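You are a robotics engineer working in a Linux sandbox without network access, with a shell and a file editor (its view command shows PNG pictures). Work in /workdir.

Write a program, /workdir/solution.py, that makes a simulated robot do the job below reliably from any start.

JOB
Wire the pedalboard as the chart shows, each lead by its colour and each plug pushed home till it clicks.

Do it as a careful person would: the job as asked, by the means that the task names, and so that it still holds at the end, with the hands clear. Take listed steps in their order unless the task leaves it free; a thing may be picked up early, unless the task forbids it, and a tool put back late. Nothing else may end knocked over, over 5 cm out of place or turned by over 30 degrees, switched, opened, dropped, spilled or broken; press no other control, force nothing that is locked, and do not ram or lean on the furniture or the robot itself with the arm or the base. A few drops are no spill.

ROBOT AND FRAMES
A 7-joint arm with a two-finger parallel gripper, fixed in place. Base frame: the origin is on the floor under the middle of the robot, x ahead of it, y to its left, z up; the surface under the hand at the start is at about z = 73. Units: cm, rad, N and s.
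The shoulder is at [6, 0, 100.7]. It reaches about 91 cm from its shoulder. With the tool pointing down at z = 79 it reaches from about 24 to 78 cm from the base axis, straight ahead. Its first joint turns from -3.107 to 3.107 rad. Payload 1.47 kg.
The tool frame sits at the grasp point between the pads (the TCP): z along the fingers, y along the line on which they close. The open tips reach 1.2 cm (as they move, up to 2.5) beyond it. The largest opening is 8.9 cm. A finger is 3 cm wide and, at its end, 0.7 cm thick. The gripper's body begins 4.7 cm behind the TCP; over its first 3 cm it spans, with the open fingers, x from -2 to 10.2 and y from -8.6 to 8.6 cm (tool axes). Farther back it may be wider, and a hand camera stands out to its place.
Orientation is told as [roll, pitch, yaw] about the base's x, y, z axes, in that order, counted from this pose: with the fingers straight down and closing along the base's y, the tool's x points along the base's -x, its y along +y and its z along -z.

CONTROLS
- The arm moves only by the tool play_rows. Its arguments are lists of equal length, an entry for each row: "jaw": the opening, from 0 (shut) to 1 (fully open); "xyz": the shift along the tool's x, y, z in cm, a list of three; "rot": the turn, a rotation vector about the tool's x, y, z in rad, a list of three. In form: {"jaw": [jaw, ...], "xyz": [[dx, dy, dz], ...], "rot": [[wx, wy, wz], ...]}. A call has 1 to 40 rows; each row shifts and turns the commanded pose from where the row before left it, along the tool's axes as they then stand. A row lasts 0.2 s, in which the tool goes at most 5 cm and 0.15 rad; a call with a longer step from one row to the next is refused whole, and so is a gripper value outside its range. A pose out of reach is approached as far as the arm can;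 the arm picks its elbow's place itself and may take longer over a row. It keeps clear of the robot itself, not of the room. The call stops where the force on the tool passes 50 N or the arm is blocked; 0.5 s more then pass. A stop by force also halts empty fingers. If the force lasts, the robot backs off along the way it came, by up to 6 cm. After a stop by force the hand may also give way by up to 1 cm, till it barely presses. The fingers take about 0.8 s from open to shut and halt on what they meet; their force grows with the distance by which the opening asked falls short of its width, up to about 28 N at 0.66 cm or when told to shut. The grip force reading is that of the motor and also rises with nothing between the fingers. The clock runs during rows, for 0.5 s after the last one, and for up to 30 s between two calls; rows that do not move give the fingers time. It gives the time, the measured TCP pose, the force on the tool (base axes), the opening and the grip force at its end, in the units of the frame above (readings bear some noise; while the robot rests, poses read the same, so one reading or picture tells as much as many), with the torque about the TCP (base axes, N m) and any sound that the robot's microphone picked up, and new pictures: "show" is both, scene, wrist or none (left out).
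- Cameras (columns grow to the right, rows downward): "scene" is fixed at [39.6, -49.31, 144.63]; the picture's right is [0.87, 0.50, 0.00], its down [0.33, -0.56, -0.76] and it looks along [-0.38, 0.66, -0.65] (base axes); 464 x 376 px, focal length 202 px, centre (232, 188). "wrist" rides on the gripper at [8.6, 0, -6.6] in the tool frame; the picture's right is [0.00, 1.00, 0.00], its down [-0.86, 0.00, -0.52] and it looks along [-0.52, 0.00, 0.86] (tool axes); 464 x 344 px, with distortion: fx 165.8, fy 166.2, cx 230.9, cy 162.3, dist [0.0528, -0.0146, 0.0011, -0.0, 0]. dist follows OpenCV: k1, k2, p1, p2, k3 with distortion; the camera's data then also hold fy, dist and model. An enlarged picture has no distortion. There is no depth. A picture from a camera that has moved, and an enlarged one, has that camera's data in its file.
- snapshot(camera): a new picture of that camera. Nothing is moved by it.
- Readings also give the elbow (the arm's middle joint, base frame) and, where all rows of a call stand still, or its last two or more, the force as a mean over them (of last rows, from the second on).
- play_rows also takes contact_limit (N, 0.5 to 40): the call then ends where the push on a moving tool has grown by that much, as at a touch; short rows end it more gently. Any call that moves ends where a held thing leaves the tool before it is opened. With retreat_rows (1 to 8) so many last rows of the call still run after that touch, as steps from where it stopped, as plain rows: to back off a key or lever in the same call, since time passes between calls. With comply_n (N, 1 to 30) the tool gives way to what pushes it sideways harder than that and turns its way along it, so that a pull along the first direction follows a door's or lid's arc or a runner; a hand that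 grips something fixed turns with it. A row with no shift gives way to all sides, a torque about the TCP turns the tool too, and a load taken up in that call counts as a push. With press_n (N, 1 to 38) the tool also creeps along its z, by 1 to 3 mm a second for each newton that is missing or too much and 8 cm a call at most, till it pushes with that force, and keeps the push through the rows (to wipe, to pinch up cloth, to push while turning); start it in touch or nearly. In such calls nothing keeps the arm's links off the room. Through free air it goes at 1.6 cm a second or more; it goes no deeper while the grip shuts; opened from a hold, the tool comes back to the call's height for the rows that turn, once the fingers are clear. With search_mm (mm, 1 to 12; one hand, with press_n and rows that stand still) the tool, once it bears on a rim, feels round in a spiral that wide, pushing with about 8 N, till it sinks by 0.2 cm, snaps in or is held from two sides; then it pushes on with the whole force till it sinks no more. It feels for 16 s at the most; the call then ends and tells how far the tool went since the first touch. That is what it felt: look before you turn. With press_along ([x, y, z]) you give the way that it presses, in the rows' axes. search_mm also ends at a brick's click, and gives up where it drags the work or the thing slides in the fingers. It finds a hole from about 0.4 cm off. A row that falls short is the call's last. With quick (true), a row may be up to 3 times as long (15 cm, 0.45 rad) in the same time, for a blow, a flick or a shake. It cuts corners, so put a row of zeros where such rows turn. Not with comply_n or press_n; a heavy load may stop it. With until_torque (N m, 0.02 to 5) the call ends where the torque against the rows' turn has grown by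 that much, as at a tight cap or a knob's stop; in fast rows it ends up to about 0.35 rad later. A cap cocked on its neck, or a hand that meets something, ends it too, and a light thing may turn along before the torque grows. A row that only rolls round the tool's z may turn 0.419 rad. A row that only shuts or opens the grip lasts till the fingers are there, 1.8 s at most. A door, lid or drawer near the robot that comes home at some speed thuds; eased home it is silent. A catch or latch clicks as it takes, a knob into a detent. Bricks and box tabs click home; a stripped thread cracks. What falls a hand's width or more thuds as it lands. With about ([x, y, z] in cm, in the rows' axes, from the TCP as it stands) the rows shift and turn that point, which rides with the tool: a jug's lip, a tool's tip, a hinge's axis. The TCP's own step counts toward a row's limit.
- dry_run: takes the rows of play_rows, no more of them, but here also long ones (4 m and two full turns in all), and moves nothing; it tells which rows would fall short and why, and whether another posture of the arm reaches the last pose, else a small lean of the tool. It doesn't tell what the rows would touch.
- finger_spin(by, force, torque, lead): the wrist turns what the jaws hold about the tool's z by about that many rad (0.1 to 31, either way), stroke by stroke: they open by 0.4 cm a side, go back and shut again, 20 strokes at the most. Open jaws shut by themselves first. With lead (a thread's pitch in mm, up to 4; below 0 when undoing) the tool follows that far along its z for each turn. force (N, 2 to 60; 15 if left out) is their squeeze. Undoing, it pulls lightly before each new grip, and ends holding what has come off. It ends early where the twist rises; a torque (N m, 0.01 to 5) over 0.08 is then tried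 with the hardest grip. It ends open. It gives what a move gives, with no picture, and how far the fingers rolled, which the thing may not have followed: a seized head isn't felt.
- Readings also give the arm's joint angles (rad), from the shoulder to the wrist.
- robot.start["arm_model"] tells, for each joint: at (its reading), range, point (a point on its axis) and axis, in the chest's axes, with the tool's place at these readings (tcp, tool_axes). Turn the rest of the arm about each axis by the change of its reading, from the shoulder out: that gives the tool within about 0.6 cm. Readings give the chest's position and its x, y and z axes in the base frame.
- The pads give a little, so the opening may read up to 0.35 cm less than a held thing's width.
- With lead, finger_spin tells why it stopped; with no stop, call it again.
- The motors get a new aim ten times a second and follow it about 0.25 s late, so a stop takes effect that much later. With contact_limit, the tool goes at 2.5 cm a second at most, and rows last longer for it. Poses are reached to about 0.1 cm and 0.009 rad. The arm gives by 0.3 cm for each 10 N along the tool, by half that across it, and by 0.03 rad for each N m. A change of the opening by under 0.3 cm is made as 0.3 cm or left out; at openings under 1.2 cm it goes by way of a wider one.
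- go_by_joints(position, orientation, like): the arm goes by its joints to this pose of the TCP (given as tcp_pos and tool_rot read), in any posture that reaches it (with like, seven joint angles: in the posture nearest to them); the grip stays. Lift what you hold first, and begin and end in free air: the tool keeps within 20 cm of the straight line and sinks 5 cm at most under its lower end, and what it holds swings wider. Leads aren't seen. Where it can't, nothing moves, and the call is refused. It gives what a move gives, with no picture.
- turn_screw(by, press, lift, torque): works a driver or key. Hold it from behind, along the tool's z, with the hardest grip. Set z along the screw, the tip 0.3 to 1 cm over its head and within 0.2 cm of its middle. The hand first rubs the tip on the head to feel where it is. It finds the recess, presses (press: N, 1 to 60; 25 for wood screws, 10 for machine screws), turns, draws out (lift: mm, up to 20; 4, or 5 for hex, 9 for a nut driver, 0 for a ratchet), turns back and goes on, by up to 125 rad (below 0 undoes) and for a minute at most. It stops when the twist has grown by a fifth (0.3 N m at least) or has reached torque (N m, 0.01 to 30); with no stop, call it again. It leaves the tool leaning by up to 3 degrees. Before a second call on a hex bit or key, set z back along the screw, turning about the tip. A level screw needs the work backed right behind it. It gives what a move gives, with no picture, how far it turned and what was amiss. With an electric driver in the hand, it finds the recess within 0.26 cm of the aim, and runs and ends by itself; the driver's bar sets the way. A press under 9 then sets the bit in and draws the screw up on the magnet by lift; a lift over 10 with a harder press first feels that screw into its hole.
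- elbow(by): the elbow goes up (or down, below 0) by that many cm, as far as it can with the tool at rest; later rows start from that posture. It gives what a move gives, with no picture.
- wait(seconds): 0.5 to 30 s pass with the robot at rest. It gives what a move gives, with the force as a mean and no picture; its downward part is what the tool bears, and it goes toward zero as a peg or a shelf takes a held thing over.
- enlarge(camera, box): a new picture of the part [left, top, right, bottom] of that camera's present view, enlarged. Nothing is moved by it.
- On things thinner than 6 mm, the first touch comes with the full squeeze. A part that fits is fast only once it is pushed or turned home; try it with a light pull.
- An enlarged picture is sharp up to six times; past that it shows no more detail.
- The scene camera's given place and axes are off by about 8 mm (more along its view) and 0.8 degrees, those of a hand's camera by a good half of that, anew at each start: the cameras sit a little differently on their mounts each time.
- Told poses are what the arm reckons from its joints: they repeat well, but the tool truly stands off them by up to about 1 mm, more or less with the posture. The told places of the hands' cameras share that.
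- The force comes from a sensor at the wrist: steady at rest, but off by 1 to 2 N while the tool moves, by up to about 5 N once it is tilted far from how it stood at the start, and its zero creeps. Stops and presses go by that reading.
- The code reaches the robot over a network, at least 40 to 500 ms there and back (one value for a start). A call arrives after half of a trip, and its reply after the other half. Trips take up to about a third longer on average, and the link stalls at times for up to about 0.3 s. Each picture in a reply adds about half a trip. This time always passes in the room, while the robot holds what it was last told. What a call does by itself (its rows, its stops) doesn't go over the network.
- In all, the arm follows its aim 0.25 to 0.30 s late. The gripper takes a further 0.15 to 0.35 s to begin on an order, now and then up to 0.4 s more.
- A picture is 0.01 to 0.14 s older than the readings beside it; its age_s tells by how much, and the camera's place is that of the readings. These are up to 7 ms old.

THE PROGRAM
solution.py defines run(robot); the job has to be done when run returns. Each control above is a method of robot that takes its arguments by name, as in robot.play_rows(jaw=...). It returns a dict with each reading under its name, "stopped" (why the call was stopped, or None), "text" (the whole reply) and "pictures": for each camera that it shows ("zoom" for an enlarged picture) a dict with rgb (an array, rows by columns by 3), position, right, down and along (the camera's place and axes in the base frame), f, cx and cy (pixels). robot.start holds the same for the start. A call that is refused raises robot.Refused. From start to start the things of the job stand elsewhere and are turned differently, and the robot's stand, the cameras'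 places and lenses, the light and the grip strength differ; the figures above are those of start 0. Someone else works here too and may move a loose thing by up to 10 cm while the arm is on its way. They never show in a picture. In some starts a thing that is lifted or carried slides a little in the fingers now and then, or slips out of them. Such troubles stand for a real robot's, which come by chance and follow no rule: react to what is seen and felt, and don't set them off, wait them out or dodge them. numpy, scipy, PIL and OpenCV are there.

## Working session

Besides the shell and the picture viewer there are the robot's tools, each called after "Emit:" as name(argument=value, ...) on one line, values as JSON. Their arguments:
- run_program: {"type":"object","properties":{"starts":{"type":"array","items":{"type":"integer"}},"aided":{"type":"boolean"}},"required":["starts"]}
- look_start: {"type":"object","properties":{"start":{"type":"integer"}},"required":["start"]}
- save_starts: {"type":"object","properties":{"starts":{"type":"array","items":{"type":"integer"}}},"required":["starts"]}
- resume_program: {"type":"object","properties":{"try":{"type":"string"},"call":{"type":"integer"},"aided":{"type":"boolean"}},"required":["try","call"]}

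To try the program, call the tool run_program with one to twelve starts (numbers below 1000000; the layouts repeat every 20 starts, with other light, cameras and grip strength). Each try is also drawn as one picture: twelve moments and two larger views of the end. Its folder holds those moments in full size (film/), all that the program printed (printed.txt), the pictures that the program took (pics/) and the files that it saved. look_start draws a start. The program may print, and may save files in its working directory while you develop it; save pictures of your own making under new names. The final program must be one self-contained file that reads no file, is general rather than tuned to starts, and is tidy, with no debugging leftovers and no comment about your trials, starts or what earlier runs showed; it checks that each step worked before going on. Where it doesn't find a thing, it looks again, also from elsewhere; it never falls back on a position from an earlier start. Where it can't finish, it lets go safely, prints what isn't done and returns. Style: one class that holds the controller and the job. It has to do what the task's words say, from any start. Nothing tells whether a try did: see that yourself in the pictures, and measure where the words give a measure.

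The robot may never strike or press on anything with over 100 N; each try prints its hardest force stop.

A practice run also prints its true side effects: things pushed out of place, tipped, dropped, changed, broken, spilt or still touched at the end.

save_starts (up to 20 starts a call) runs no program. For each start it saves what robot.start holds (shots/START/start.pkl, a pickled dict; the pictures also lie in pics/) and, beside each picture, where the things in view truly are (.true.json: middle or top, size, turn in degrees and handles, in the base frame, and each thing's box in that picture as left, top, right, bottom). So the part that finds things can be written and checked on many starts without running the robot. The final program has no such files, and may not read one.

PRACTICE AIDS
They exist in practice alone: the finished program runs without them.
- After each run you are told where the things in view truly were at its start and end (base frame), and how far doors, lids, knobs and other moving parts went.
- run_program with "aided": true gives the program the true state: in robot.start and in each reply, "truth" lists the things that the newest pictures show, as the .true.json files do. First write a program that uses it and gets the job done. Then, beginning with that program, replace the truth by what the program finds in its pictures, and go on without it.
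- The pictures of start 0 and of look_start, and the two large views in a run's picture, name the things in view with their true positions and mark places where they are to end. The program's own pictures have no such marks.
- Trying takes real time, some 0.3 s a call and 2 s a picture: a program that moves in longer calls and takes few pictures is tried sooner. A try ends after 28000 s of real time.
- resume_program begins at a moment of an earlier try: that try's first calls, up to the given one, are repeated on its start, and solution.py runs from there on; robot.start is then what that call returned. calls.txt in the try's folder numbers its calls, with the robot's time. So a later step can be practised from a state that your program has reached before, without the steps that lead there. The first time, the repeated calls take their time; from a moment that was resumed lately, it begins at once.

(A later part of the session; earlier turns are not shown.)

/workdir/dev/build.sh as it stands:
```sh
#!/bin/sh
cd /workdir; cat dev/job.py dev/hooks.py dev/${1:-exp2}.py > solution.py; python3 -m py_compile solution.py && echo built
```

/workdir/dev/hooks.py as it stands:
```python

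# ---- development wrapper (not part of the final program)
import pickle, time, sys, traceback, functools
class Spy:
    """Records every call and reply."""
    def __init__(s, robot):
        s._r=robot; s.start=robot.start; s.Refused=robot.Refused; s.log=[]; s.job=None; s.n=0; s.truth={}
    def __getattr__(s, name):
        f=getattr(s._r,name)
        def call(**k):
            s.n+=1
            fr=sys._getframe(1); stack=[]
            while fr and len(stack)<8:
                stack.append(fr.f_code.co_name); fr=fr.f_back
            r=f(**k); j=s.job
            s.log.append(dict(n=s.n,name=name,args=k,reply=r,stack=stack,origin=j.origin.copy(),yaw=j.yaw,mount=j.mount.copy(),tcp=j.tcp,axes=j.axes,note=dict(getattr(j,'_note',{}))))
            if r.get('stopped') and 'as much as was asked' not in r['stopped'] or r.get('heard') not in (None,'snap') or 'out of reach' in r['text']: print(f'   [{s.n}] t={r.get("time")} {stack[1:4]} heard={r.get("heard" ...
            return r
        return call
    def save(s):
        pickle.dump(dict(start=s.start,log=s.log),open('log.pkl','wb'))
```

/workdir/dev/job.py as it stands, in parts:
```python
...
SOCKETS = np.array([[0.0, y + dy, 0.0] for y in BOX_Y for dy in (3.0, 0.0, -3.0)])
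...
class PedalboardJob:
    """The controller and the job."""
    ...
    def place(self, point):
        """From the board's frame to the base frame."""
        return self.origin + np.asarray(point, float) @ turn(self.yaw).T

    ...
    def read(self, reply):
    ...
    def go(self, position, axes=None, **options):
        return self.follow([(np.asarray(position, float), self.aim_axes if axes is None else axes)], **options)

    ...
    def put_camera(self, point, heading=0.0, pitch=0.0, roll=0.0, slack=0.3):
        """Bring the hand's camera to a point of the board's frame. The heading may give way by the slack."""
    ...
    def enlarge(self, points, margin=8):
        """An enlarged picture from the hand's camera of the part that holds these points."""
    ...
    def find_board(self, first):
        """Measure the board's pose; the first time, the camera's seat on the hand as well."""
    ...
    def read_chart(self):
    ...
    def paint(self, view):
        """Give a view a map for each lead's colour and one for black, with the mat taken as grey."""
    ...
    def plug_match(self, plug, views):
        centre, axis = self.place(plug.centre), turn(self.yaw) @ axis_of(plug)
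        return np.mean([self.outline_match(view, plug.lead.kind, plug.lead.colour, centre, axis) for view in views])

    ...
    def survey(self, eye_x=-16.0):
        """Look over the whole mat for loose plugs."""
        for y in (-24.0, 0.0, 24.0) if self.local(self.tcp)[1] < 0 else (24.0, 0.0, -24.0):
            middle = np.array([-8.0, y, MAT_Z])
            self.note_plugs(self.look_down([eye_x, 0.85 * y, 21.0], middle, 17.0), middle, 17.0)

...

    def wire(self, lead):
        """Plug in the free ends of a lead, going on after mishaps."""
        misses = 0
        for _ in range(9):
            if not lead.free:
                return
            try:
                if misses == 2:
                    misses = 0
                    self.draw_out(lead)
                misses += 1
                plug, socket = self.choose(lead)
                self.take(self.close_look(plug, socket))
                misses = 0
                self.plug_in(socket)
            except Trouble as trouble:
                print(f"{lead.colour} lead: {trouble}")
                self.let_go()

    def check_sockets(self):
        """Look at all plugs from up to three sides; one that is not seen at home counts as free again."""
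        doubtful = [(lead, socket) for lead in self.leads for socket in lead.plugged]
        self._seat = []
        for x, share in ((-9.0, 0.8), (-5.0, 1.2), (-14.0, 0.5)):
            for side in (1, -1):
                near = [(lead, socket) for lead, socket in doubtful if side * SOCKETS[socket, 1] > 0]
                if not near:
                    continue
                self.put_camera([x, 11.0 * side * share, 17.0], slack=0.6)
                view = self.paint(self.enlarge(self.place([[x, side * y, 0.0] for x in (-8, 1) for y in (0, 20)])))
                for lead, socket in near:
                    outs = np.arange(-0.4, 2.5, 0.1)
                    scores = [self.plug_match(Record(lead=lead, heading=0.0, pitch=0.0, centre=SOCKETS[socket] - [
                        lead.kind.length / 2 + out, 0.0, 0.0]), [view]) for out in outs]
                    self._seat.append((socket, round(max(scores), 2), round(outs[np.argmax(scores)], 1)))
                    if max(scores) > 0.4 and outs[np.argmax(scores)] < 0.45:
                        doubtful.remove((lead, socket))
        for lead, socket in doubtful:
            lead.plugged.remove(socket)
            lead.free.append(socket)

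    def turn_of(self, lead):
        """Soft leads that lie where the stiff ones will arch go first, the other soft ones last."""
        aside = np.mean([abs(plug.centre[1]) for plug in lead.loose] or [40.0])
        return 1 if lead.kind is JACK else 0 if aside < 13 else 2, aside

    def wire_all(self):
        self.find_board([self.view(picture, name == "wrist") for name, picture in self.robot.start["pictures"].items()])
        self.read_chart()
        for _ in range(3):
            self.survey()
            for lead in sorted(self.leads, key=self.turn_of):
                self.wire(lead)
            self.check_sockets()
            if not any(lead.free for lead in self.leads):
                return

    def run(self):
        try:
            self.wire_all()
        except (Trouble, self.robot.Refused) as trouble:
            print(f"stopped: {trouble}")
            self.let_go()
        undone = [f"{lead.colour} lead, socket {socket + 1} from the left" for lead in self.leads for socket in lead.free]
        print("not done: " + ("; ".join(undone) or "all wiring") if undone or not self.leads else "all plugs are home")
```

```bash
cd /workdir/dev; sed -n 305,725p job.py
```

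```text
        span = np.arange(-110.0, 111.0)
        floor = plane(UP * (USUAL_SOCKET_HEIGHT + BOX_TOP), [1, 0, 0], [0, 1, 0], span, span)
        found = {name: sum(self.sample(view, floor, hue_map(view.rgb, *hue)) for view in views) / len(views)
                 for name, hue in BOX_HUES.items()}
        near = plane(np.zeros(3), [1, 0, 0], [0, 1, 0], span[82:-82], span[82:-82])
        yaws, scores = np.radians(np.arange(0, 360, 4)), []
        for yaw in yaws:
            x, y, _ = np.moveaxis(near @ turn(yaw), -1, 0)
            roots = []
            for name, seen in found.items():
                beyond = np.maximum(np.abs(x - 6.0) - 6.0, np.abs(y - BOX_Y[BOXES.index(name)]) - 4.7)
                top, rim = beyond < 0, (beyond >= 0) & (beyond < 3)
                fit = cv2.filter2D(seen, -1, (top / top.sum() - 0.7 * rim / rim.sum()).astype(np.float32))
                roots.append(np.sqrt(np.maximum(fit, 0)))
            faces_robot = (floor @ turn(yaw))[..., 0] > np.maximum(0.5 * np.hypot(*floor.T[:2]).T, 30)
            scores.append(np.mean(roots, 0) ** 2 * faces_robot)
        k, row, column = np.unravel_index(np.argmax(scores), np.shape(scores))
        self.origin, self.yaw = np.array([span[column], span[row], USUAL_SOCKET_HEIGHT]), wrap(yaws[k])
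        return scores[k][row, column] > 0.15

    def ring_maps(self, view, radii, half_width=22.0, half_height=1.7, middle=0.0, cell=0.04):
        """How much each point of the boxes' front looks like a socket's ring, for each of some radii."""
        columns, rows = np.arange(-half_width, half_width, cell) + middle, np.arange(-half_height, half_height, cell)
        grid = self.place(plane(np.zeros(3), [0, 1, 0], UP, columns, rows))
        grey = self.sample(view, grid, view.rgb.min(2))
        reach = int(0.56 / cell)
        distance = np.hypot(*np.mgrid[-reach:reach + 1, -reach:reach + 1]) * cell
        inside = self.shows(view, grid).astype(np.uint8)
        whole = cv2.erode(inside, np.ones((2 * reach + 1,) * 2, np.uint8), borderValue=0)
        grey += np.indices(grey.shape).sum(0) % 2 * 4
        maps = [np.pad(cv2.matchTemplate(grey, np.exp(-((distance - radius) / 0.055) ** 2).astype(np.float32),
                                         cv2.TM_CCOEFF_NORMED), reach) * whole for radius in radii]
        return Record(maps=maps, corner=np.array([columns[0], rows[0]]), cell=cell)

    def empty_sockets(self):
        return [index for index in range(len(SOCKETS)) if not any(index in lead.plugged for lead in self.leads)]

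    def find_rings(self, view, slack):
        """The sockets that a view shows, each with its pixel. All may be off together by the slack."""
        rings = self.ring_maps(view, (0.36, 0.41), half_height=slack + 0.9, half_width=20.0 + slack)
        reach, windows = int(slack / rings.cell) + 5, []
        for socket, jack in zip(SOCKETS, TAKES_JACK):
            column, row = np.round((socket[1:] - rings.corner) / rings.cell).astype(int)
            window = rings.maps[jack][row - reach:row + reach + 1, column - reach:column + reach + 1]
            windows.append((window, rings.corner + rings.cell * np.array([column - reach, row - reach])))
        together = sum(cv2.dilate(np.maximum(window - 0.35, 0), np.ones((7, 7), np.uint8)) for window, _ in windows)
        common = np.round(peak(cv2.GaussianBlur(together, (0, 0), 2.0))[1]).astype(int)
        low, found = np.maximum(common - 10, 0), {}
        for index, (window, corner) in enumerate(windows):
            score, at = peak(window[low[1]:common[1] + 11, low[0]:common[0] + 11])
            if score > 0.6 and index in self.empty_sockets():
                found[index] = self.project(view, self.place([0.0, *(corner + rings.cell * (low + at))]))
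        return found

    def fit_board(self, sightings, with_mount):
        """Fit the board's pose, and the camera's seat on the hand if asked, to the rings seen in some views."""
        sightings = [(view, list(found), np.array(list(found.values()))) for view, found in sightings if found]
        height = USUAL_SOCKET_HEIGHT if with_mount else self.height

        def misfit(x):
            mount, errors = (x[4:10] if with_mount else self.mount), x[10:].reshape(-1, 3)
            parts = [x[4:7] / 0.6, x[7:10] / 0.012, errors.ravel() / 0.05, [(x[2] - height) / (3.0 if with_mount else 0.05)]]
            for (view, indices, pixels), error in zip(sightings, errors):
                points = x[:3] + error + SOCKETS[indices] @ turn(x[3]).T
                parts.append((self.project(view, points, mount) - pixels).ravel() / 0.6)
            return np.concatenate(parts)

        first = np.r_[self.origin, self.yaw, self.mount, np.zeros(3 * len(sightings))]
        fit = least_squares(misfit, first, loss="soft_l1", f_scale=2.0, x_scale="jac")
        self.origin, self.yaw = fit.x[:3], fit.x[3]
        if with_mount:
            self.mount, self.height = fit.x[4:10], fit.x[2]
        return np.sqrt(np.mean(fit.fun ** 2))

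    def lock_on_board(self):
        """From a rough pose of the board to a close one, by its row of rings; gives the views' sightings."""
        self.put_camera([-18.0, 0.0, 13.0], pitch=-0.35)
        views = [self.enlarge(self.place([[0, 0, -4], [0, sign * 22, -4], [0, sign * 22, 4]])) for sign in (1, -1)]
        shifts, yaws = np.arange(-4.0, 4.0, 0.25), np.arange(-0.14, 0.14, 0.01)
        grid = np.stack(np.meshgrid(shifts, shifts, np.arange(-2.0, 2.1, 0.4)), -1).reshape(-1, 3)
        points = np.array([grid[:, None] + SOCKETS[self.empty_sockets()] @ turn(yaw).T for yaw in yaws], np.float32)
        seen = np.zeros(points.shape[:-1], np.float32)
        for view in views:
            rings = self.ring_maps(view, (0.31, 0.36, 0.41, 0.47), half_width=27.0, half_height=5.0, cell=0.05)
            score = cv2.dilate(ramp(np.max(rings.maps, 0), 0.6, 0.2), np.ones((13, 13), np.uint8))
            score = cv2.GaussianBlur(score, (0, 0), 5.0)
            eye = self.local(self.camera(view)[0])
            on_front = eye[1:] + (points - eye)[..., 1:] * (eye[0] / (eye[0] - points[..., :1]))
            cells = np.clip(np.round((on_front - rings.corner) / rings.cell).astype(int), 0, np.array(score.shape[::-1]) - 1)
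            seen = np.maximum(seen, score[cells[..., 1], cells[..., 0]])
        k, best = np.unravel_index(seen.sum(-1).argmax(), seen.shape[:-1])
        self.origin, self.yaw = self.place(grid[best]), self.yaw + yaws[k]
        return [(view, self.find_rings(view, 0.6)) for view in views]

    def calibrate(self, sightings):
        """Look at the sockets with the hand turned several ways, to learn how the camera sits on it."""
        side = np.sign(self.reply["joint angles"][6]) or 1
        for point, heading, pitch, roll in (([-13.0, 0.0, 15.0], 0.0, 0.3, 0.0),
                                            ([-15.0, -4 * side, 14.0], 0.3 * side, -0.2, 0.4),
                                            ([-15.0, -4 * side, 14.0], 0.3 * side, -0.2, -0.4),
                                            ([-12.0, -12 * side, 14.0], 1.3 * side, 0.0, 0.0),
                                            ([-12.0, 12 * side, 14.0], -1.3 * side, 0.0, 0.0),
                                            ([-18.0, 0.0, 9.0], -0.3 * side, -0.6, 0.0)):
            self.put_camera(point, heading, pitch, roll)
            view = self.enlarge(self.place([[0, y, z] for y in (-9, 9) for z in (-1, 1)]))
            sightings.append((view, self.find_rings(view, 1.1)))
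            error = self.fit_board(sightings, with_mount=True)
        return error < 2.0 and sum(len(found) >= 2 for _, found in sightings) >= 6

    def look_round(self, first):
        """Some views to begin with, then pictures from high up of one part of the room after another."""
        yield first
        for azimuth in (0.8, 0.0, -0.8, 0.8, 1.6):
            self.yaw = azimuth
            self.travel(turn(azimuth) @ [42.0, 0.0, self.robot.start["tcp_pos"][2]], 0.6, 1)
            yield [self.snapshot(), self.snapshot("scene")]

    def overview(self):
        self.put_camera([-17.0, 0.0, 35.0])
        return [self.snapshot()]

    def find_board(self, first):
        """Measure the board's pose; the first time, the camera's seat on the hand as well."""
        for views in self.look_round(first):
            for _ in range(2):
                if not self.guess_board(views):
                    break
                before, views = self.origin, self.overview()
                if self.guess_board(views) and np.linalg.norm(self.origin - before) < 6.0:
                    sightings = self.lock_on_board()
                    if len({index for _, found in sightings for index in found}) < 0.75 * len(self.empty_sockets()):
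                        continue
                    if self.fit_board(sightings, with_mount=False) < 2.0 if self.leads else self.calibrate(sightings):
                        return
        raise Trouble("the pedalboard was not found")

    # ------------------------------------------------------------------ the chart

    def chart_wiring(self, view):
        """The sockets that the chart joins, by colour; None if it is not made out."""
        grid = plane(CHART_FOOT, [0, -1, 0], CHART_SLOPE, np.arange(-23.0, 23.0, 0.1), np.arange(6.0, 30.0, 0.1))
        sheet = self.sample(view, self.place(grid))
        sheet *= 220 / np.percentile(sheet.reshape(-1, 3), 80, axis=0)
        ink = {colour: hue_map(sheet, *hue) for colour, hue in LEAD_HUES.items()}
        wiring = {}
        for number, box in enumerate(BOXES):
            block = hue_map(sheet, *BOX_HUES[box]) if box in BOX_HUES else ramp(-sheet.max(2), -95, 30)
            score, at = peak(cv2.blur(block, (96, 94), borderType=cv2.BORDER_CONSTANT))
            column, row = np.round(at).astype(int)
            if score < 0.4 or row < 60 or not 40 < column < sheet.shape[1] - 40:
                return None
            for i in range(3):
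                stub = np.s_[row - 58:row - 53, column + 29 * i - 38:column + 29 * i - 19]
                widths = {colour: seen[stub].mean(0).sum() for colour, seen in ink.items()}
                colour, shade = max(widths, key=widths.get), sheet[stub].mean((0, 2))
                if widths[colour] > 2.0:
                    wiring.setdefault(colour, []).append(3 * number + i)
                elif shade.min() < 0.87 * shade.max():
                    wiring.setdefault("white", []).append(3 * number + i)
        in_pairs = all(len(ends) == 2 and TAKES_JACK[ends[0]] == TAKES_JACK[ends[1]] for ends in wiring.values())
        return wiring if wiring and in_pairs else None

    def read_chart(self):
        corners = [CHART_FOOT + [0, y, 0] + up * CHART_SLOPE for y in (-23, 23) for up in (3, 31)]
        for point, pitch in (([-5, 0, 33], -0.55), ([-2, 3, 35], -0.45), ([-8, -3, 30], -0.6)):
            self.put_camera(point, pitch=pitch)
            wiring = self.chart_wiring(self.enlarge(self.place(corners)))
            if wiring:
                self.leads = [Record(colour=colour, kind=JACK if TAKES_JACK[ends[0]] else POWER, free=ends,
                                     plugged=[], loose=[], last=None) for colour, ends in wiring.items()]
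                return
        raise Trouble("the chart could not be read")

    # ------------------------------------------------------------------ finding plugs

    def paint(self, view):
        """Give a view a map for each lead's colour and one for black, with the mat taken as grey."""
        mat = self.place(plane(UP * MAT_Z, [1, 0, 0], [0, 1, 0], np.arange(-19.0, -1.0, 0.5), np.arange(-40.0, 40.0, 0.5)))
        seen = self.sample(view, mat)[self.shows(view, mat)]
        if len(seen) > 50:
            brightness = seen.sum(1)
            self.grey = np.median(seen[brightness > np.percentile(brightness, 40)], 0)
        rgb = view.rgb * (120 / self.grey).astype(np.float32)
        eye, axes = self.camera(view)
        per_cm = view.focal[0] * -axes[2, 2] / (eye[2] - self.origin[2] - MAT_Z)
        small = cv2.resize(rgb.max(2), None, fx=4 / per_cm, fy=4 / per_cm, interpolation=cv2.INTER_AREA)
        ground = cv2.medianBlur(np.clip(small, 0, 255).astype(np.uint8), 17)
        ground = np.clip(cv2.resize(ground, rgb.shape[1::-1]), 70, 170).astype(np.float32)
        view.maps = {colour: hue_map(rgb, *hue) for colour, hue in LEAD_HUES.items()}
        view.maps["white"] = ramp(rgb.min(2) / ground, 1.2, 0.3) * ramp(rgb.min(2) / (rgb.max(2) + 1), 0.72, 0.1)
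        view.maps["black"] = ramp(-rgb.max(2) / ground, -0.55, 0.3)
        return view

    def in_full_view(self, view, points):
        """Whether a view would show the whole of a plug that lies at these points of the board's frame."""
        return np.all([self.shows(view, self.place(points + [x, y, 0.0])) for x in (-2.4, 2.4) for y in (-2.4, 2.4)], 0)

    def spot_plugs(self, view, lead, middle, reach):
        """The loose plugs of a lead that a view shows near a point, taken as lying on the mat; the best come first."""
        kind, cell = lead.kind, 0.1
        xs = np.arange(max(middle[0] - reach - 3.0, -27.0), min(middle[0] + reach + 3.0, 15.0), cell)
        ys = np.arange(middle[1] - reach - 3.0, middle[1] + reach + 3.0, cell)
        grid = plane(UP * (MAT_Z + kind.radius), [1, 0, 0], [0, 1, 0], xs, ys)
        colour, black = (self.sample(view, self.place(grid), view.maps[name]) for name in (lead.colour, "black"))
        headings, scores, end, flank = np.radians(np.arange(0, 360, 10)), [], kind.length / 2, kind.radius
        for heading in headings:
            boot = zone(heading, -end - 0.7, -end - 0.25, -0.22, 0.22, cell)
            around = (0.15 * zone(heading, -end - 1.6, -end - 1.0, -0.15, 0.15, cell) - 0.3 * boot
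                      - 0.3 * zone(heading, -end, end, flank + 0.2, flank + 0.5, cell)
                      - 0.3 * zone(heading, -end, end, -flank - 0.5, -flank - 0.2, cell)
                      - 0.2 * zone(heading, end + 0.3, end + 0.8, -flank, flank, cell))
            sides = [cv2.filter2D(colour, -1, around + zone(heading, 0.15 - end, end - 0.15, *edges, cell))
                     for edges in ((flank - 0.42, flank - 0.1), (0.1 - flank, 0.42 - flank))]
            scores.append(np.minimum(*sides) + 0.3 * cv2.filter2D(black, -1, boot))
        best, which = np.max(scores, 0), np.argmax(scores, 0)
        best[(grid[..., 0] > -0.5) & (np.abs(grid[..., 1]) < 22.5)] = 0
        usable = self.in_full_view(view, grid) & (np.abs(grid - middle)[..., :2].max(-1) < reach)
        eye, plugs = self.local(self.camera(view)[0]), []
        for socket in lead.plugged:
            seated = SOCKETS[socket] - [end, 0, 0]
            behind = eye + (seated - eye) * (eye[2] - grid[0, 0, 2]) / (eye[2] - seated[2])
            best[np.linalg.norm(grid - behind, axis=-1) < 1.8] = 0
        while len(plugs) < len(lead.free) and best.max() > 0.8:
            at = np.unravel_index(best.argmax(), best.shape)
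            if usable[at]:
                plugs.append(Record(lead=lead, centre=grid[at], heading=wrap(headings[which[at]]), pitch=0.0, view=view))
            best[np.linalg.norm(grid - grid[at], axis=-1) < 1.3] = 0
        return plugs

    def outline_match(self, view, kind, colour, centre, axis):
        """How well the outline of a plug's body in this pose (base frame) lies on an edge of its colour."""
        to_eye = self.camera(view)[0] - centre
        side = np.cross(axis, to_eye)
        side /= np.linalg.norm(side)
        points, outward = [], []
        for sign in (1, -1):
            end_on_show = sign * (axis @ to_eye) > kind.length / 2
            radius = STEM_RADIUS if end_on_show else kind.radius - 0.09
            angles = np.linspace(-0.22, 0.22, 7)[:, None] / radius
            points += [sign * kind.length / 2 * axis + radius * (np.sin(angles) * side + np.cos(angles) * np.cross(side, axis)),
                       np.linspace(-0.38, 0.4, 9)[:, None] * kind.length * axis + sign * kind.radius * side]
            outward += [sign * axis] * 7 + [sign * side] * 9
        points, outward = np.concatenate(points), np.array(outward)
        steps = np.array([-0.22, -0.13, -0.05, 0.05, 0.13, 0.22])
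        pixels = self.project(view, centre + points + steps[:, None, None] * outward)
        seen = map_coordinates(view.maps[colour], [pixels[..., 1], pixels[..., 0]], order=1)
        return seen[:3].mean() - seen[3:].mean()

    def plug_match(self, plug, views):
        centre, axis = self.place(plug.centre), turn(self.yaw) @ axis_of(plug)
        return np.mean([self.outline_match(view, plug.lead.kind, plug.lead.colour, centre, axis) for view in views])

    def fit_plug(self, plug, views, flat):
        """Fit a plug's pose to some views; if flat, as lying on the mat. Gives the fitted plug with its score."""

        def posed(x):
            z, pitch = (MAT_Z + plug.lead.kind.radius, 0.0) if flat else x[3:]
            return Record(lead=plug.lead, centre=np.array([x[0], x[1], z]), heading=wrap(x[2]), pitch=pitch)

        x = np.array([*plug.centre[:2], plug.heading, plug.centre[2], plug.pitch])[:3 if flat else 5]
        for size in (1.0, 0.4):
            simplex = np.vstack([x, x + size * np.diag([0.2, 0.2, 0.12, 0.25, 0.15][:len(x)])])
            x = minimize(lambda trial: -self.plug_match(posed(trial), views), x, method="Nelder-Mead",
                         options=dict(initial_simplex=simplex, xatol=3e-3, fatol=1e-3)).x
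        fitted = posed(x)
        fitted.score = self.plug_match(fitted, views)
        return fitted

    def look_down(self, eye, middle, reach):
        """A painted view of the mat around a point, with the camera at another."""
        self.put_camera(eye, slack=0.6)
        corners = [[x, middle[1] + y, MAT_Z] for x in (max(middle[0] - reach, -25), middle[0] + min(reach, 12))
                   for y in (-reach, reach)]
        return self.paint(self.enlarge(self.place(corners), margin=0))

    def note_plugs(self, view, middle, reach):
        """Bring the list of loose plugs up to date with what a view shows near a point."""
        for lead in self.leads:
            if lead.free:
                seen = self.spot_plugs(view, lead, middle, reach)
                elsewhere = [plug for plug in lead.loose if all(apart(plug, other) > 1.5 for other in seen)
                             and (np.abs(plug.centre - middle)[:2].max() > reach - 0.5
                                  or not self.in_full_view(view, plug.centre))]
                lead.loose = (seen + elsewhere)[:len(lead.free)]

    def survey(self, eye_x=-16.0):
        """Look over the whole mat for loose plugs."""
        for y in (-24.0, 0.0, 24.0) if self.local(self.tcp)[1] < 0 else (24.0, 0.0, -24.0):
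            middle = np.array([-8.0, y, MAT_Z])
            self.note_plugs(self.look_down([eye_x, 0.85 * y, 21.0], middle, 17.0), middle, 17.0)

    # ------------------------------------------------------------------ taking a plug

    def obstacles(self, but=None):
        """Points of the board and the plugs that the hand has to miss, each with the room that it needs."""
        points, room = [BOARD_POINTS], [np.full(len(BOARD_POINTS), 0.15)]
        for lead in self.leads:
            kind = lead.kind
            for socket in lead.plugged:
                points.append(SOCKETS[socket] - np.linspace(0, kind.length + BOOT, 9)[:, None] * [1, 0, 0])
                room.append(np.r_[[kind.radius] * 7, 0.3, 0.3])
            for plug in lead.loose:
                if plug is not but:
                    along = np.linspace(-kind.length / 2 - BOOT, kind.length / 2 + kind.pin, 9)
                    points.append(plug.centre + along[:, None] * axis_of(plug))
                    room.append(np.where(np.abs(along) < kind.length / 2 + 0.2, kind.radius, STEM_RADIUS))
        return np.concatenate(points), np.concatenate(room)

    def plan_grip(self, plug):
        """The most upright grip on a plug that leaves the hand room, in the board's frame."""
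        kind, (points, room), grips = plug.lead.kind, self.obstacles(but=plug), []
        opening = 2 * kind.radius + 0.8
        for roll in (0.0, 0.06, -0.06, 0.12, -0.12, 0.17, -0.17, 0.22, -0.22):
            axes = turn(plug.heading, plug.pitch, roll) @ POINTING_DOWN
            off_mat = plug.centre[2] - MAT_Z - 1.5 * abs(np.sin(plug.pitch))
            overlap = min(off_mat - 0.1 - (kind.radius + 1.0) * abs(np.sin(roll)), kind.radius + 0.1)
            position = plug.centre - axes @ [kind.length / 2 - GRIP_SETBACK, 0.0, FINGERTIPS - overlap]
            gap = np.min(gap_to_hand((points - position) @ axes, opening) - room)
            grips.append(Record(position=position, axes=axes, roll=roll, opening=opening, gap=gap, overlap=overlap,
                                cost=abs(roll) + 2 * max(0.1 - gap, 0)))
        return min(grips, key=lambda grip: grip.cost)

    def hover(self, position, heading, opening, socket, roll=0.0):
        """Stand at a point of the board's frame, with the wrist wound to suit a socket if there is a choice."""
        position = self.place(position)
        askew = heading - self.bearing(position)
        side = np.sign(askew) if abs(askew) > 0.2 else -1 if self.bearing(self.place(SOCKETS[socket])) > 0 else 1
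        self.jaw = opening / FULL_OPENING
        self.travel(position, heading, side, roll=roll)

    def close_look(self, plug, socket):
        """Measure a plug's pose from two sides; the hand ends over it."""
        lead = plug.lead
        eye = plug.centre + [-5.0, -5.0 if plug.centre[1] > 20 else 5.0 * np.sign(plug.centre[1] or 1), 0.0]
        first = self.look_down([*eye[:2], 17.0], plug.centre, 9.0)
        self.note_plugs(first, plug.centre, 12.0)
        plug = min(lead.loose, key=lambda other: apart(plug, other), default=None)
        if plug is None or plug.view is not first:
            raise Trouble("the plug is not where it was")
        vars(plug).update(vars(self.fit_plug(plug, [first], flat=True)))
        lead.last, grip = plug, self.plan_grip(plug)
        if grip.gap < -0.6:
            raise Trouble("there is no room to grip the plug")
        self.hover(grip.position - 7.0 * grip.axes[:, 2], plug.heading, grip.opening, socket, grip.roll)
        ray = self.local(self.camera(first)[0]) - plug.centre
        raised = [Record(lead=lead, centre=plug.centre + rise * ray / ray[2], heading=plug.heading, pitch=pitch)
                  for rise in np.arange(0.0, 5.0, 0.2) for pitch in (0.0, -0.35, 0.35)]
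        square = np.array([[x, y, 0.0] for x in (-3.0, 3.0) for y in (-3.0, 3.0)]) @ turn(plug.heading).T
        views = [first, self.paint(self.enlarge(self.place([*(plug.centre + square), raised[-1].centre])))]
        flat = self.fit_plug(plug, views, flat=True)
        free = self.fit_plug(max(raised, key=lambda other: self.plug_match(other, views)), views, flat=False)
        self._fits = flat, free
        off_mat = free.centre[2] > flat.centre[2] + 0.3 or abs(free.pitch) > 0.12
        fitted = free if off_mat and free.score > flat.score + 0.08 else flat
        if fitted.score < 0.55:
            raise Trouble("the plug is not where it was")
        vars(plug).update(vars(fitted))
        return plug

    def take(self, plug):
        """Grip a plug that the hand stands over."""
        grip, lead = self.plan_grip(plug), plug.lead
        if grip.gap < -0.1 or abs(plug.pitch) > 0.5:
            raise Trouble("there is no room to grip the plug")
        position, axes = self.place(grip.position), turn(self.yaw) @ grip.axes
        self.go(position - 5.0 * axes[:, 2], axes)
        self.feel_way(position, axes, 5.0, 0.4)
        short = (position - self.tcp) @ self.axes
        if np.abs(short[:2]).max() > 0.3 or short[2] > max(grip.overlap - 0.15, 0.15):
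            raise Trouble("something is in the way of the fingers")
        self.open_to(0.0)
        if abs(self.opening - 2 * lead.kind.radius) > 0.2:
            raise Trouble("the fingers did not close on the plug")
        centre = (self.place(plug.centre) - self.tcp) @ self.axes * [1, 0, 1]
        self.held = Record(lead=lead, kind=lead.kind, heading=plug.heading, taken=centre, centre=centre, pitch=0.0)
        lead.loose = [other for other in lead.loose if other is not plug]
        cord_end, front = self.held_edges(self.look_ahead())
        self.held.stretch = np.clip(front - cord_end, -0.12, 0.12)

    def find_cord(self, lead, near):
        """A grip on a stretch of a lead's cord, as close to a point as there is room; None if none is seen."""
        middle, cell = np.array([np.clip(near[0], -13.0, -8.0), near[1], MAT_Z]), 0.1
        views = [self.look_down([middle[0] + x, middle[1] + y, 18.0], middle, 12.0) for x, y in ((-7, -5), (-7, 5), (1, 0))]
        headings, options = np.radians(np.arange(-90, 90, 15)), []
        for height in lead.kind.cord + np.arange(0.0, 4.0, 0.4):
            grid = plane(middle + height * UP, [1, 0, 0], [0, 1, 0], *[np.arange(-12.0, 12.0, cell)] * 2)
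            seen = {colour: [self.sample(view, self.place(grid), view.maps[colour]) for view in views]
                    for colour in {other.colour for other in self.leads}}
            own, clutter = np.min(seen[lead.colour], 0), np.mean(np.max(list(seen.values()), 0), 0)
            scores = [cv2.filter2D(own, -1, zone(heading, -1.3, 1.3, -0.12, 0.12, cell))
                      - sum(cv2.filter2D(clutter, -1, zone(heading, -1.6, 1.6, edge, edge + 1.2, cell)) for edge in (-1.7, 0.5))
                      for heading in headings]
            best, which = np.max(scores, 0), np.argmax(scores, 0)
            cost = np.linalg.norm(grid - near, axis=-1) + 0.5 * height - 8.0 * best
            for socket in lead.plugged:
                cost += 2.0 * np.maximum(7.0 - np.linalg.norm(grid - SOCKETS[socket] + [4.0, 0, 0], axis=-1), 0)
            for at in zip(*np.nonzero((best > 0.5) & (grid[..., 0] > -19.0))):
                options.append((cost[at], grid[at], headings[which[at]]))
        points, room = self.obstacles()
        for _, point, heading in sorted(options, key=lambda option: option[0])[::5]:
            position = np.array([*point[:2], max(point[2] - 0.8, MAT_Z + 0.05) + FINGERTIPS])
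            if np.min(gap_to_hand((points - position) @ turn(heading) @ POINTING_DOWN, 1.6) - room) > 0.1:
                return Record(position=position, heading=heading)
        return None

    def draw_out(self, lead):
        """Pull a plug that is hidden or hard to grip into the open, by its cord."""
        plug = lead.last
        grip = plug and self.find_cord(lead, plug.centre - 4.0 * axis_of(plug))
        if not grip:
            raise Trouble("no free stretch of the cord was found")
        way = (grip.position - plug.centre) * [1, 1, 0]
        goal = grip.position + 7.0 * way / np.linalg.norm(way) + 1.0 * UP
        goal[0] = np.clip(goal[0], -18.0, -12.0)
        self.hover(grip.position + 7.0 * UP, grip.heading, 1.6, lead.free[0])
        axes = self.facing(grip.heading)
        self.feel_way(self.place(grip.position), axes, 5.0, 0.4)
        self.open_to(0.0)
        if self.opening > 0.1:
            self.feel_way(self.aim + UP, axes, 5.0, 0.4)
            self.feel_way(self.place(goal), axes, 5.0, 0.4)
```

```bash
cd /workdir/runs; for d in 012_*; do echo == $d; grep -E "seats|lead:|stopped|heard" $d/dev.txt | cut -c1-200; done; cat 012_start46/dev.txt | cut -c1-170
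```

```text
== 012_start20
[334 t=641] seats 1:0.8799999952316284/-0.0 3:0.7400000095367432/-0.0 2:0.8199999928474426/-0.0 4:0.949999988079071/-0.0 5:0.6899999976158142/-0.0 6:0.8299999833106995/-0.0 7:0.8799999952316284/-0.1 1
== 012_start22
[334 t=549] seats 1:0.8100000023841858/0.1 3:0.6399999856948853/0.1 2:0.7699999809265137/-0.0 4:0.8600000143051147/-0.0 5:0.6800000071525574/0.1 6:0.7699999809265137/-0.0 7:0.8799999952316284/-0.0 10:
== 012_start27
   [93] t=166.9 ['travel', 'put_camera', 'look_down'] heard=None stopped=
   [122] t=208.4 ['travel', 'put_camera', 'look_down'] heard=None stopped=
[332 t=535] seats 1:0.7799999713897705/0.2 3:0.5699999928474426/0.3 2:0.7200000286102295/0.2 4:0.9599999785423279/0.2 5:0.6600000262260437/0.2 6:0.6899999976158142/0.2 7:0.7799999713897705/0.1 10:0.76
== 012_start43
[337 t=624] seats 1:0.8600000143051147/-0.0 3:0.7300000190734863/0.1 2:0.800000011920929/-0.0 4:0.8899999856948853/-0.0 5:0.7099999785423279/-0.0 6:0.8500000238418579/-0.0 7:0.9399999976158142/-0.0 10
== 012_start46
blue lead: the plug has slid too far in the fingers
[361 t=589] seats 1:0.800000011920929/-0.0 3:0.6800000071525574/-0.0 2:0.7400000095367432/0.1 4:0.9700000286102295/-0.0 5:0.6700000166893005/-0.0 6:0.699999988079071/0.2 7:0.7599999904632568/0.1 10:0.
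== 012_start56
[331 t=563] seats 1:0.8600000143051147/0.1 3:0.7099999785423279/0.1 2:0.7599999904632568/-0.0 4:0.8899999856948853/-0.0 5:0.6700000166893005/0.1 6:0.8399999737739563/-0.0 7:0.8999999761581421/-0.1 10:
[24 t=32] board True [42.31 49.41 78.82] 0.7863 [0.187, 0.17, 0.266, -0.004, -0.005, 0.003]
[35 t=60] survey y[-13.4  22.7]h-1.6 y[-17.2  22.7]h-1.6 r[-5.4 19.1]h-1.6 r[-9.2 19.1]h-1.6 w[-13.4   7.2]h1.6 w[-17.2   7.4]h1.6 p[-17.2 -19.6]h1.6 p[-13.4 -19.7]h1.6 b
[41 t=79] fit white [-17.3   7.3] h1.56 s0.91 | dz-0.03 p-0.03 s0.92 err [-0.18  0.01  0.07] 0
[45 t=84]   take roll 0.0 gap 1.43 open 1.04 [-0.    0.    0.09] j7 1.986 stretch 0.03
[51 t=98]   carry 4 roll 0.0 dry 1 open 1.08 q [ 1.7 -0.8  3. ]
[52 t=98]   slide -0.11 up 1.1 truth err [-0.02  0.    0.04] 2
[52 t=98]   ring 0.85 [ 0.06 -0.    0.  ]
[58 t=104]   push 4 True 0.0 0.28 [-0.06 -0.   -0.01] [-8.84 -2.04  3.6 ] max 14.6
[69 t=127] fit white [-12.48   8.29] h2.38 s0.90 | dz-0.05 p-0.03 s0.91 err [-0.09  0.05  0.07] 0
[73 t=132]   take roll -0.12 gap 0.34 open 1.08 [-0.04  0.01  0.04] j7 1.004 stretch 0.02
[80 t=147]   carry 7 roll 0.0 dry 1 open 1.08 q [ 1.2 -0.4  3. ]
[81 t=147]   slide -0.06 up -0.6 truth err [-0.01  0.03 -0.  ] 0
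[81 t=147]   ring 0.81 [0.02 0.03 0.  ]
[87 t=154]   push 7 True 0.0 0.34 [-0.02 -0.03  0.01] [-8.06 -0.28  3.3 ] max 15.1
[97 t=178] fit red [-9.3  19.05] h-1.57 s0.92 | dz0.15 p-0.02 s0.96 err [-0.11 -0.06 -0.01] 0
[101 t=184]   take roll 0.0 gap 1.17 open 1.36 [ 0.02 -0.03  0.08] j7 -1.033 stretch 0.09
[107 t=195]   carry 2 roll 0.0 dry 1 open 1.36 q [ 0.9  0.3 -2.6]
[108 t=195]   slide -0.14 up -0.0 truth err [-0.01  0.09 -0.03] 0
[108 t=195]   ring 0.91 [0.03 0.   0.  ]
[118 t=206]   push 2 True 0.0 0.05 [-0.2   0.03  0.01] [-8.34 -0.84  2.7 ] max 16.1
[127 t=220] fit red [-5.7  18.08] h0.23 s0.84 | dz0.19 p0.01 s0.87 err [-0.07 -0.09 -0.01] 0
[131 t=225]   take roll 0.0 gap 0.73 open 1.44 [0.05 0.   0.01] j7 -2.74 stretch 0.12
[139 t=244]   carry 6 roll 0.0 dry 1 open 1.44 q [ 0.7  0.2 -2.9]
[140 t=244]   slide 0.02 up 0.6 truth err [-0.13  0.04 -0.05] 0
[140 t=244]   ring 0.84 [-0.03 -0.03  0.  ]
[150 t=256]   push 6 True 0.0 0.26 [-0.04  0.03 -0.01] [-7.85  1.92  0.2 ] max 15.6
[160 t=276] fit blue [ -9.32 -20.06] h1.57 s0.91 | dz0.15 p-0.01 s0.95 err [-0.1   0.05 -0.01] 0
[164 t=283]   take roll 0.0 gap 1.18 open 1.36 [ 0.03 -0.05  0.04] j7 1.342 stretch 0.08
[170 t=294]   carry 9 roll 0.0 dry 1 open 1.4 q [ 0.9 -0.2  3. ]
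[171 t=294]   slide -0.26 up 6.2 truth err [-0.01  0.03 -0.06] 9
blue lead: the plug has slid too far in the fingers
[171 t=294]   put back
[185 t=324] fit blue [ -9.44 -19.85] h1.54 s0.86 | dz0.25 p0.04 s0.92 err [-0.12  0.05 -0.01] 0
[189 t=329]   take roll 0.0 gap 1.47 open 1.36 [0.06 0.07 0.14] j7 1.377 stretch 0.06
[195 t=342]   carry 9 roll 0.0 dry 1 open 1.36 q [ 0.9 -0.2  3. ]
[196 t=342]   slide -0.06 up 0.6 truth err [-0.    0.04  0.02] 0
[196 t=342]   ring 0.89 [0.03 0.03 0.  ]
[206 t=353]   push 9 True 0.0 0.26 [-0.02 -0.02  0.02] [-8.77  0.86  3.2 ] max 14.2
[216 t=372] fit blue [ -5.74 -19.21] h-0.44 s0.90 | dz0.12 p-0.00 s0.93 err [-0.1   0.01 -0.01] 0
[220 t=377]   take roll 0.0 gap 0.95 open 1.36 [0.   0.01 0.  ] j7 -2.693 stretch 0.07
[227 t=392]   carry 8 roll 0.0 dry 1 open 1.36 q [ 0.3  0.5 -2.9]
[228 t=392]   slide -0.04 up 0.7 truth err [-0.06  0.06 -0.02] 0
[228 t=392]   ring 0.84 [ 0.02 -0.02  0.  ]
[239 t=404]   push 8 True 0.0 0.41 [-0.01  0.    0.02] [-10.61   0.29   3.8 ] max 16.7
[249 t=420] fit purple [-17.4  -19.72] h1.56 s0.94 | dz0.12 p-0.00 s0.97 err [-0.14  0.    0.07] 0
[253 t=426]   take roll 0.0 gap 1.45 open 1.04 [ 0.03 -0.01  0.01] j7 1.438 stretch -0.06
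[259 t=439]   carry 10 roll 0.0 dry 1 open 1.08 q [0.6 0.1 3.1]
[260 t=439]   slide -0.01 up 0.2 truth err [-0.01  0.01  0.1 ] 0
[260 t=439]   ring 0.79 [-0.04 -0.02  0.  ]
[266 t=445]   push 10 True 0.0 0.40 [0.04 0.02 0.04] [-8.06  1.14  5.  ] max 16.0
[276 t=463] fit purple [-10.72 -20.21] h-0.25 s0.95 | dz-0.05 p-0.07 s0.96 err [-0.07 -0.02 -0.03] 0
[280 t=469]   take roll 0.0 gap 2.93 open 1.16 [ 0.01 -0.03  0.01] j7 -2.934 stretch 0.05
[287 t=487]   carry 5 roll 0.0 dry 1 open 1.12 q [ 0.6  0.5 -2.7]
[288 t=487]   slide 0.02 up 0.1 truth err [-0.02  0.07 -0.03] 0
[288 t=487]   ring 0.86 [0.03 0.01 0.  ]
[295 t=495]   push 5 True 0.0 0.59 [ 0.08  0.04 -0.06] [-11.81  -0.91   4.2 ] max 17.2
[304 t=506] fit yellow [-17.32  22.71] h-1.56 s0.94 | dz0.04 p-0.01 s0.95 err [-0.12 -0.    0.07] 0
[308 t=512]   take roll 0.0 gap 1.36 open 1.04 [-0.1   0.01  0.13] j7 -0.737 stretch 0.00
[314 t=526]   carry 1 roll 0.0 dry 1 open 1.04 q [ 0.8  0.6 -2.4]
[315 t=526]   slide -0.20 up 1.1 truth err [-0.    0.04  0.12] 2
[315 t=526]   ring 0.80 [0.04 0.02 0.  ]
[321 t=532]   push 1 True 0.0 0.31 [-0.1   0.04  0.03] [-8.35 -1.83  3.3 ] max 15.2
[331 t=548] fit yellow [-12.52  21.14] h1.07 s0.92 | dz0.10 p-0.04 s0.94 err [-0.05 -0.   -0.03] 0
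[335 t=554]   take roll 0.0 gap 3.16 open 1.12 [-0.02  0.    0.04] j7 2.456 stretch -0.01
[341 t=568]   carry 3 roll 0.0 dry 1 open 1.12 q [ 1.8 -0.8  3. ]
[342 t=568]   slide 0.03 up 0.2 truth err [-0.06  0.01 -0.07] 0
[342 t=568]   ring 0.86 [-0.04 -0.03  0.  ]
[348 t=575]   push 3 True 0.0 0.43 [ 0.08  0.02 -0.  ] [-7.78  0.15  2.1 ] max 14.2
[361 t=589] seats 1:0.800000011920929/-0.0 3:0.6800000071525574/-0.0 2:0.7400000095367432/0.1 4:0.9700000286102295/-0.0 5:0.6700000166893005/-0.0 6:0.699999988079071/0.2 
all plugs are home
```

```bash
cd /workdir/dev; cp job.py job_v3.py; python3 - <<'EOF'
s=open('job.py').read()
a=s.index('    def check_sockets(self):'); b=s.index('    def turn_of(self, lead):')
s=s[:a]+'''    def is_home(self, view, lead, socket):
        """Whether a view shows a plug of the lead with its body right at the socket."""
        gaps = np.arange(-0.4, 2.5, 0.1)
        places = [SOCKETS[socket] - [lead.kind.length / 2 + gap, 0.0, 0.0] for gap in gaps]
        scores = [self.plug_match(Record(lead=lead, centre=place, heading=0.0, pitch=0.0), [view]) for place in places]
        self._seat.append((socket, round(float(max(scores)), 2), round(gaps[np.argmax(scores)], 1)))
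        return max(scores) > 0.4 and gaps[np.argmax(scores)] < 0.65

    def check_sockets(self):
        """Look at all plugs from up to three places; one that is not seen at home counts as free again."""
        doubtful = [(lead, socket) for lead in self.leads for socket in lead.plugged]
        self._seat = []
        for eye_x, eye_y in ((-9.0, 9.0), (-5.0, 13.0), (-14.0, 5.5)):
            for side in (1, -1):
                if any(side * SOCKETS[socket, 1] > 0 for _, socket in doubtful):
                    self.put_camera([eye_x, side * eye_y, 17.0], slack=0.6)
                    view = self.paint(self.enlarge(self.place([[x, side * y, 0] for x in (-8, 1) for y in (0, 20)])))
                    doubtful = [(lead, socket) for lead, socket in doubtful
                                if side * SOCKETS[socket, 1] < 0 or not self.is_home(view, lead, socket)]
        for lead, socket in doubtful:
            lead.plugged.remove(socket)
            lead.free.append(socket)

'''+s[b:]
a=s.index('    def wire_all(self):')
s=s[:a]+'''    def wire_all(self):
        pictures = self.robot.start["pictures"]
        self.find_board([self.view(picture, name == "wrist") for name, picture in pictures.items()])
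        self.read_chart()
        for _ in range(3):
            self.survey()
            for lead in sorted(self.leads, key=self.turn_of):
                self.wire(lead)
            self.check_sockets()
            if not any(lead.free for lead in self.leads):
                return

    def run(self):
        for step in (self.wire_all, self.let_go, self.stand_clear):
            try:
                step()
            except (Trouble, self.robot.Refused) as trouble:
                print(f"Stopped: {trouble}.")
        if not self.leads:
            print("Not done: no lead is plugged in.")
        elif not any(lead.free for lead in self.leads):
            print("Done: all plugs have clicked home.")
        for lead in self.leads:
            for socket in lead.free:
                print(f"Not done: the {lead.colour} lead is not in socket {socket + 1} from the left.")
'''
s=s.replace('''    def wire(self, lead):''','''    def stand_clear(self):
        self.go([*self.aim[:2], max(self.aim[2], self.height + 22.0)])

    def wire(self, lead):''')
open('job.py','w').write(s)
EOF
cat > final.sh <<'EOF'
#!/bin/sh
cd /workdir; grep -vE '^\s*self\._(fits|slide|ring|push|seat)' dev/job.py > solution.py
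printf '\n\ndef run(robot):\n    PedalboardJob(robot).run()\n' >> solution.py
python3 -m py_compile solution.py && echo final built; awk 'length>120' solution.py | wc -l
EOF
chmod +x final.sh; ./build.sh
```

```text
built
```

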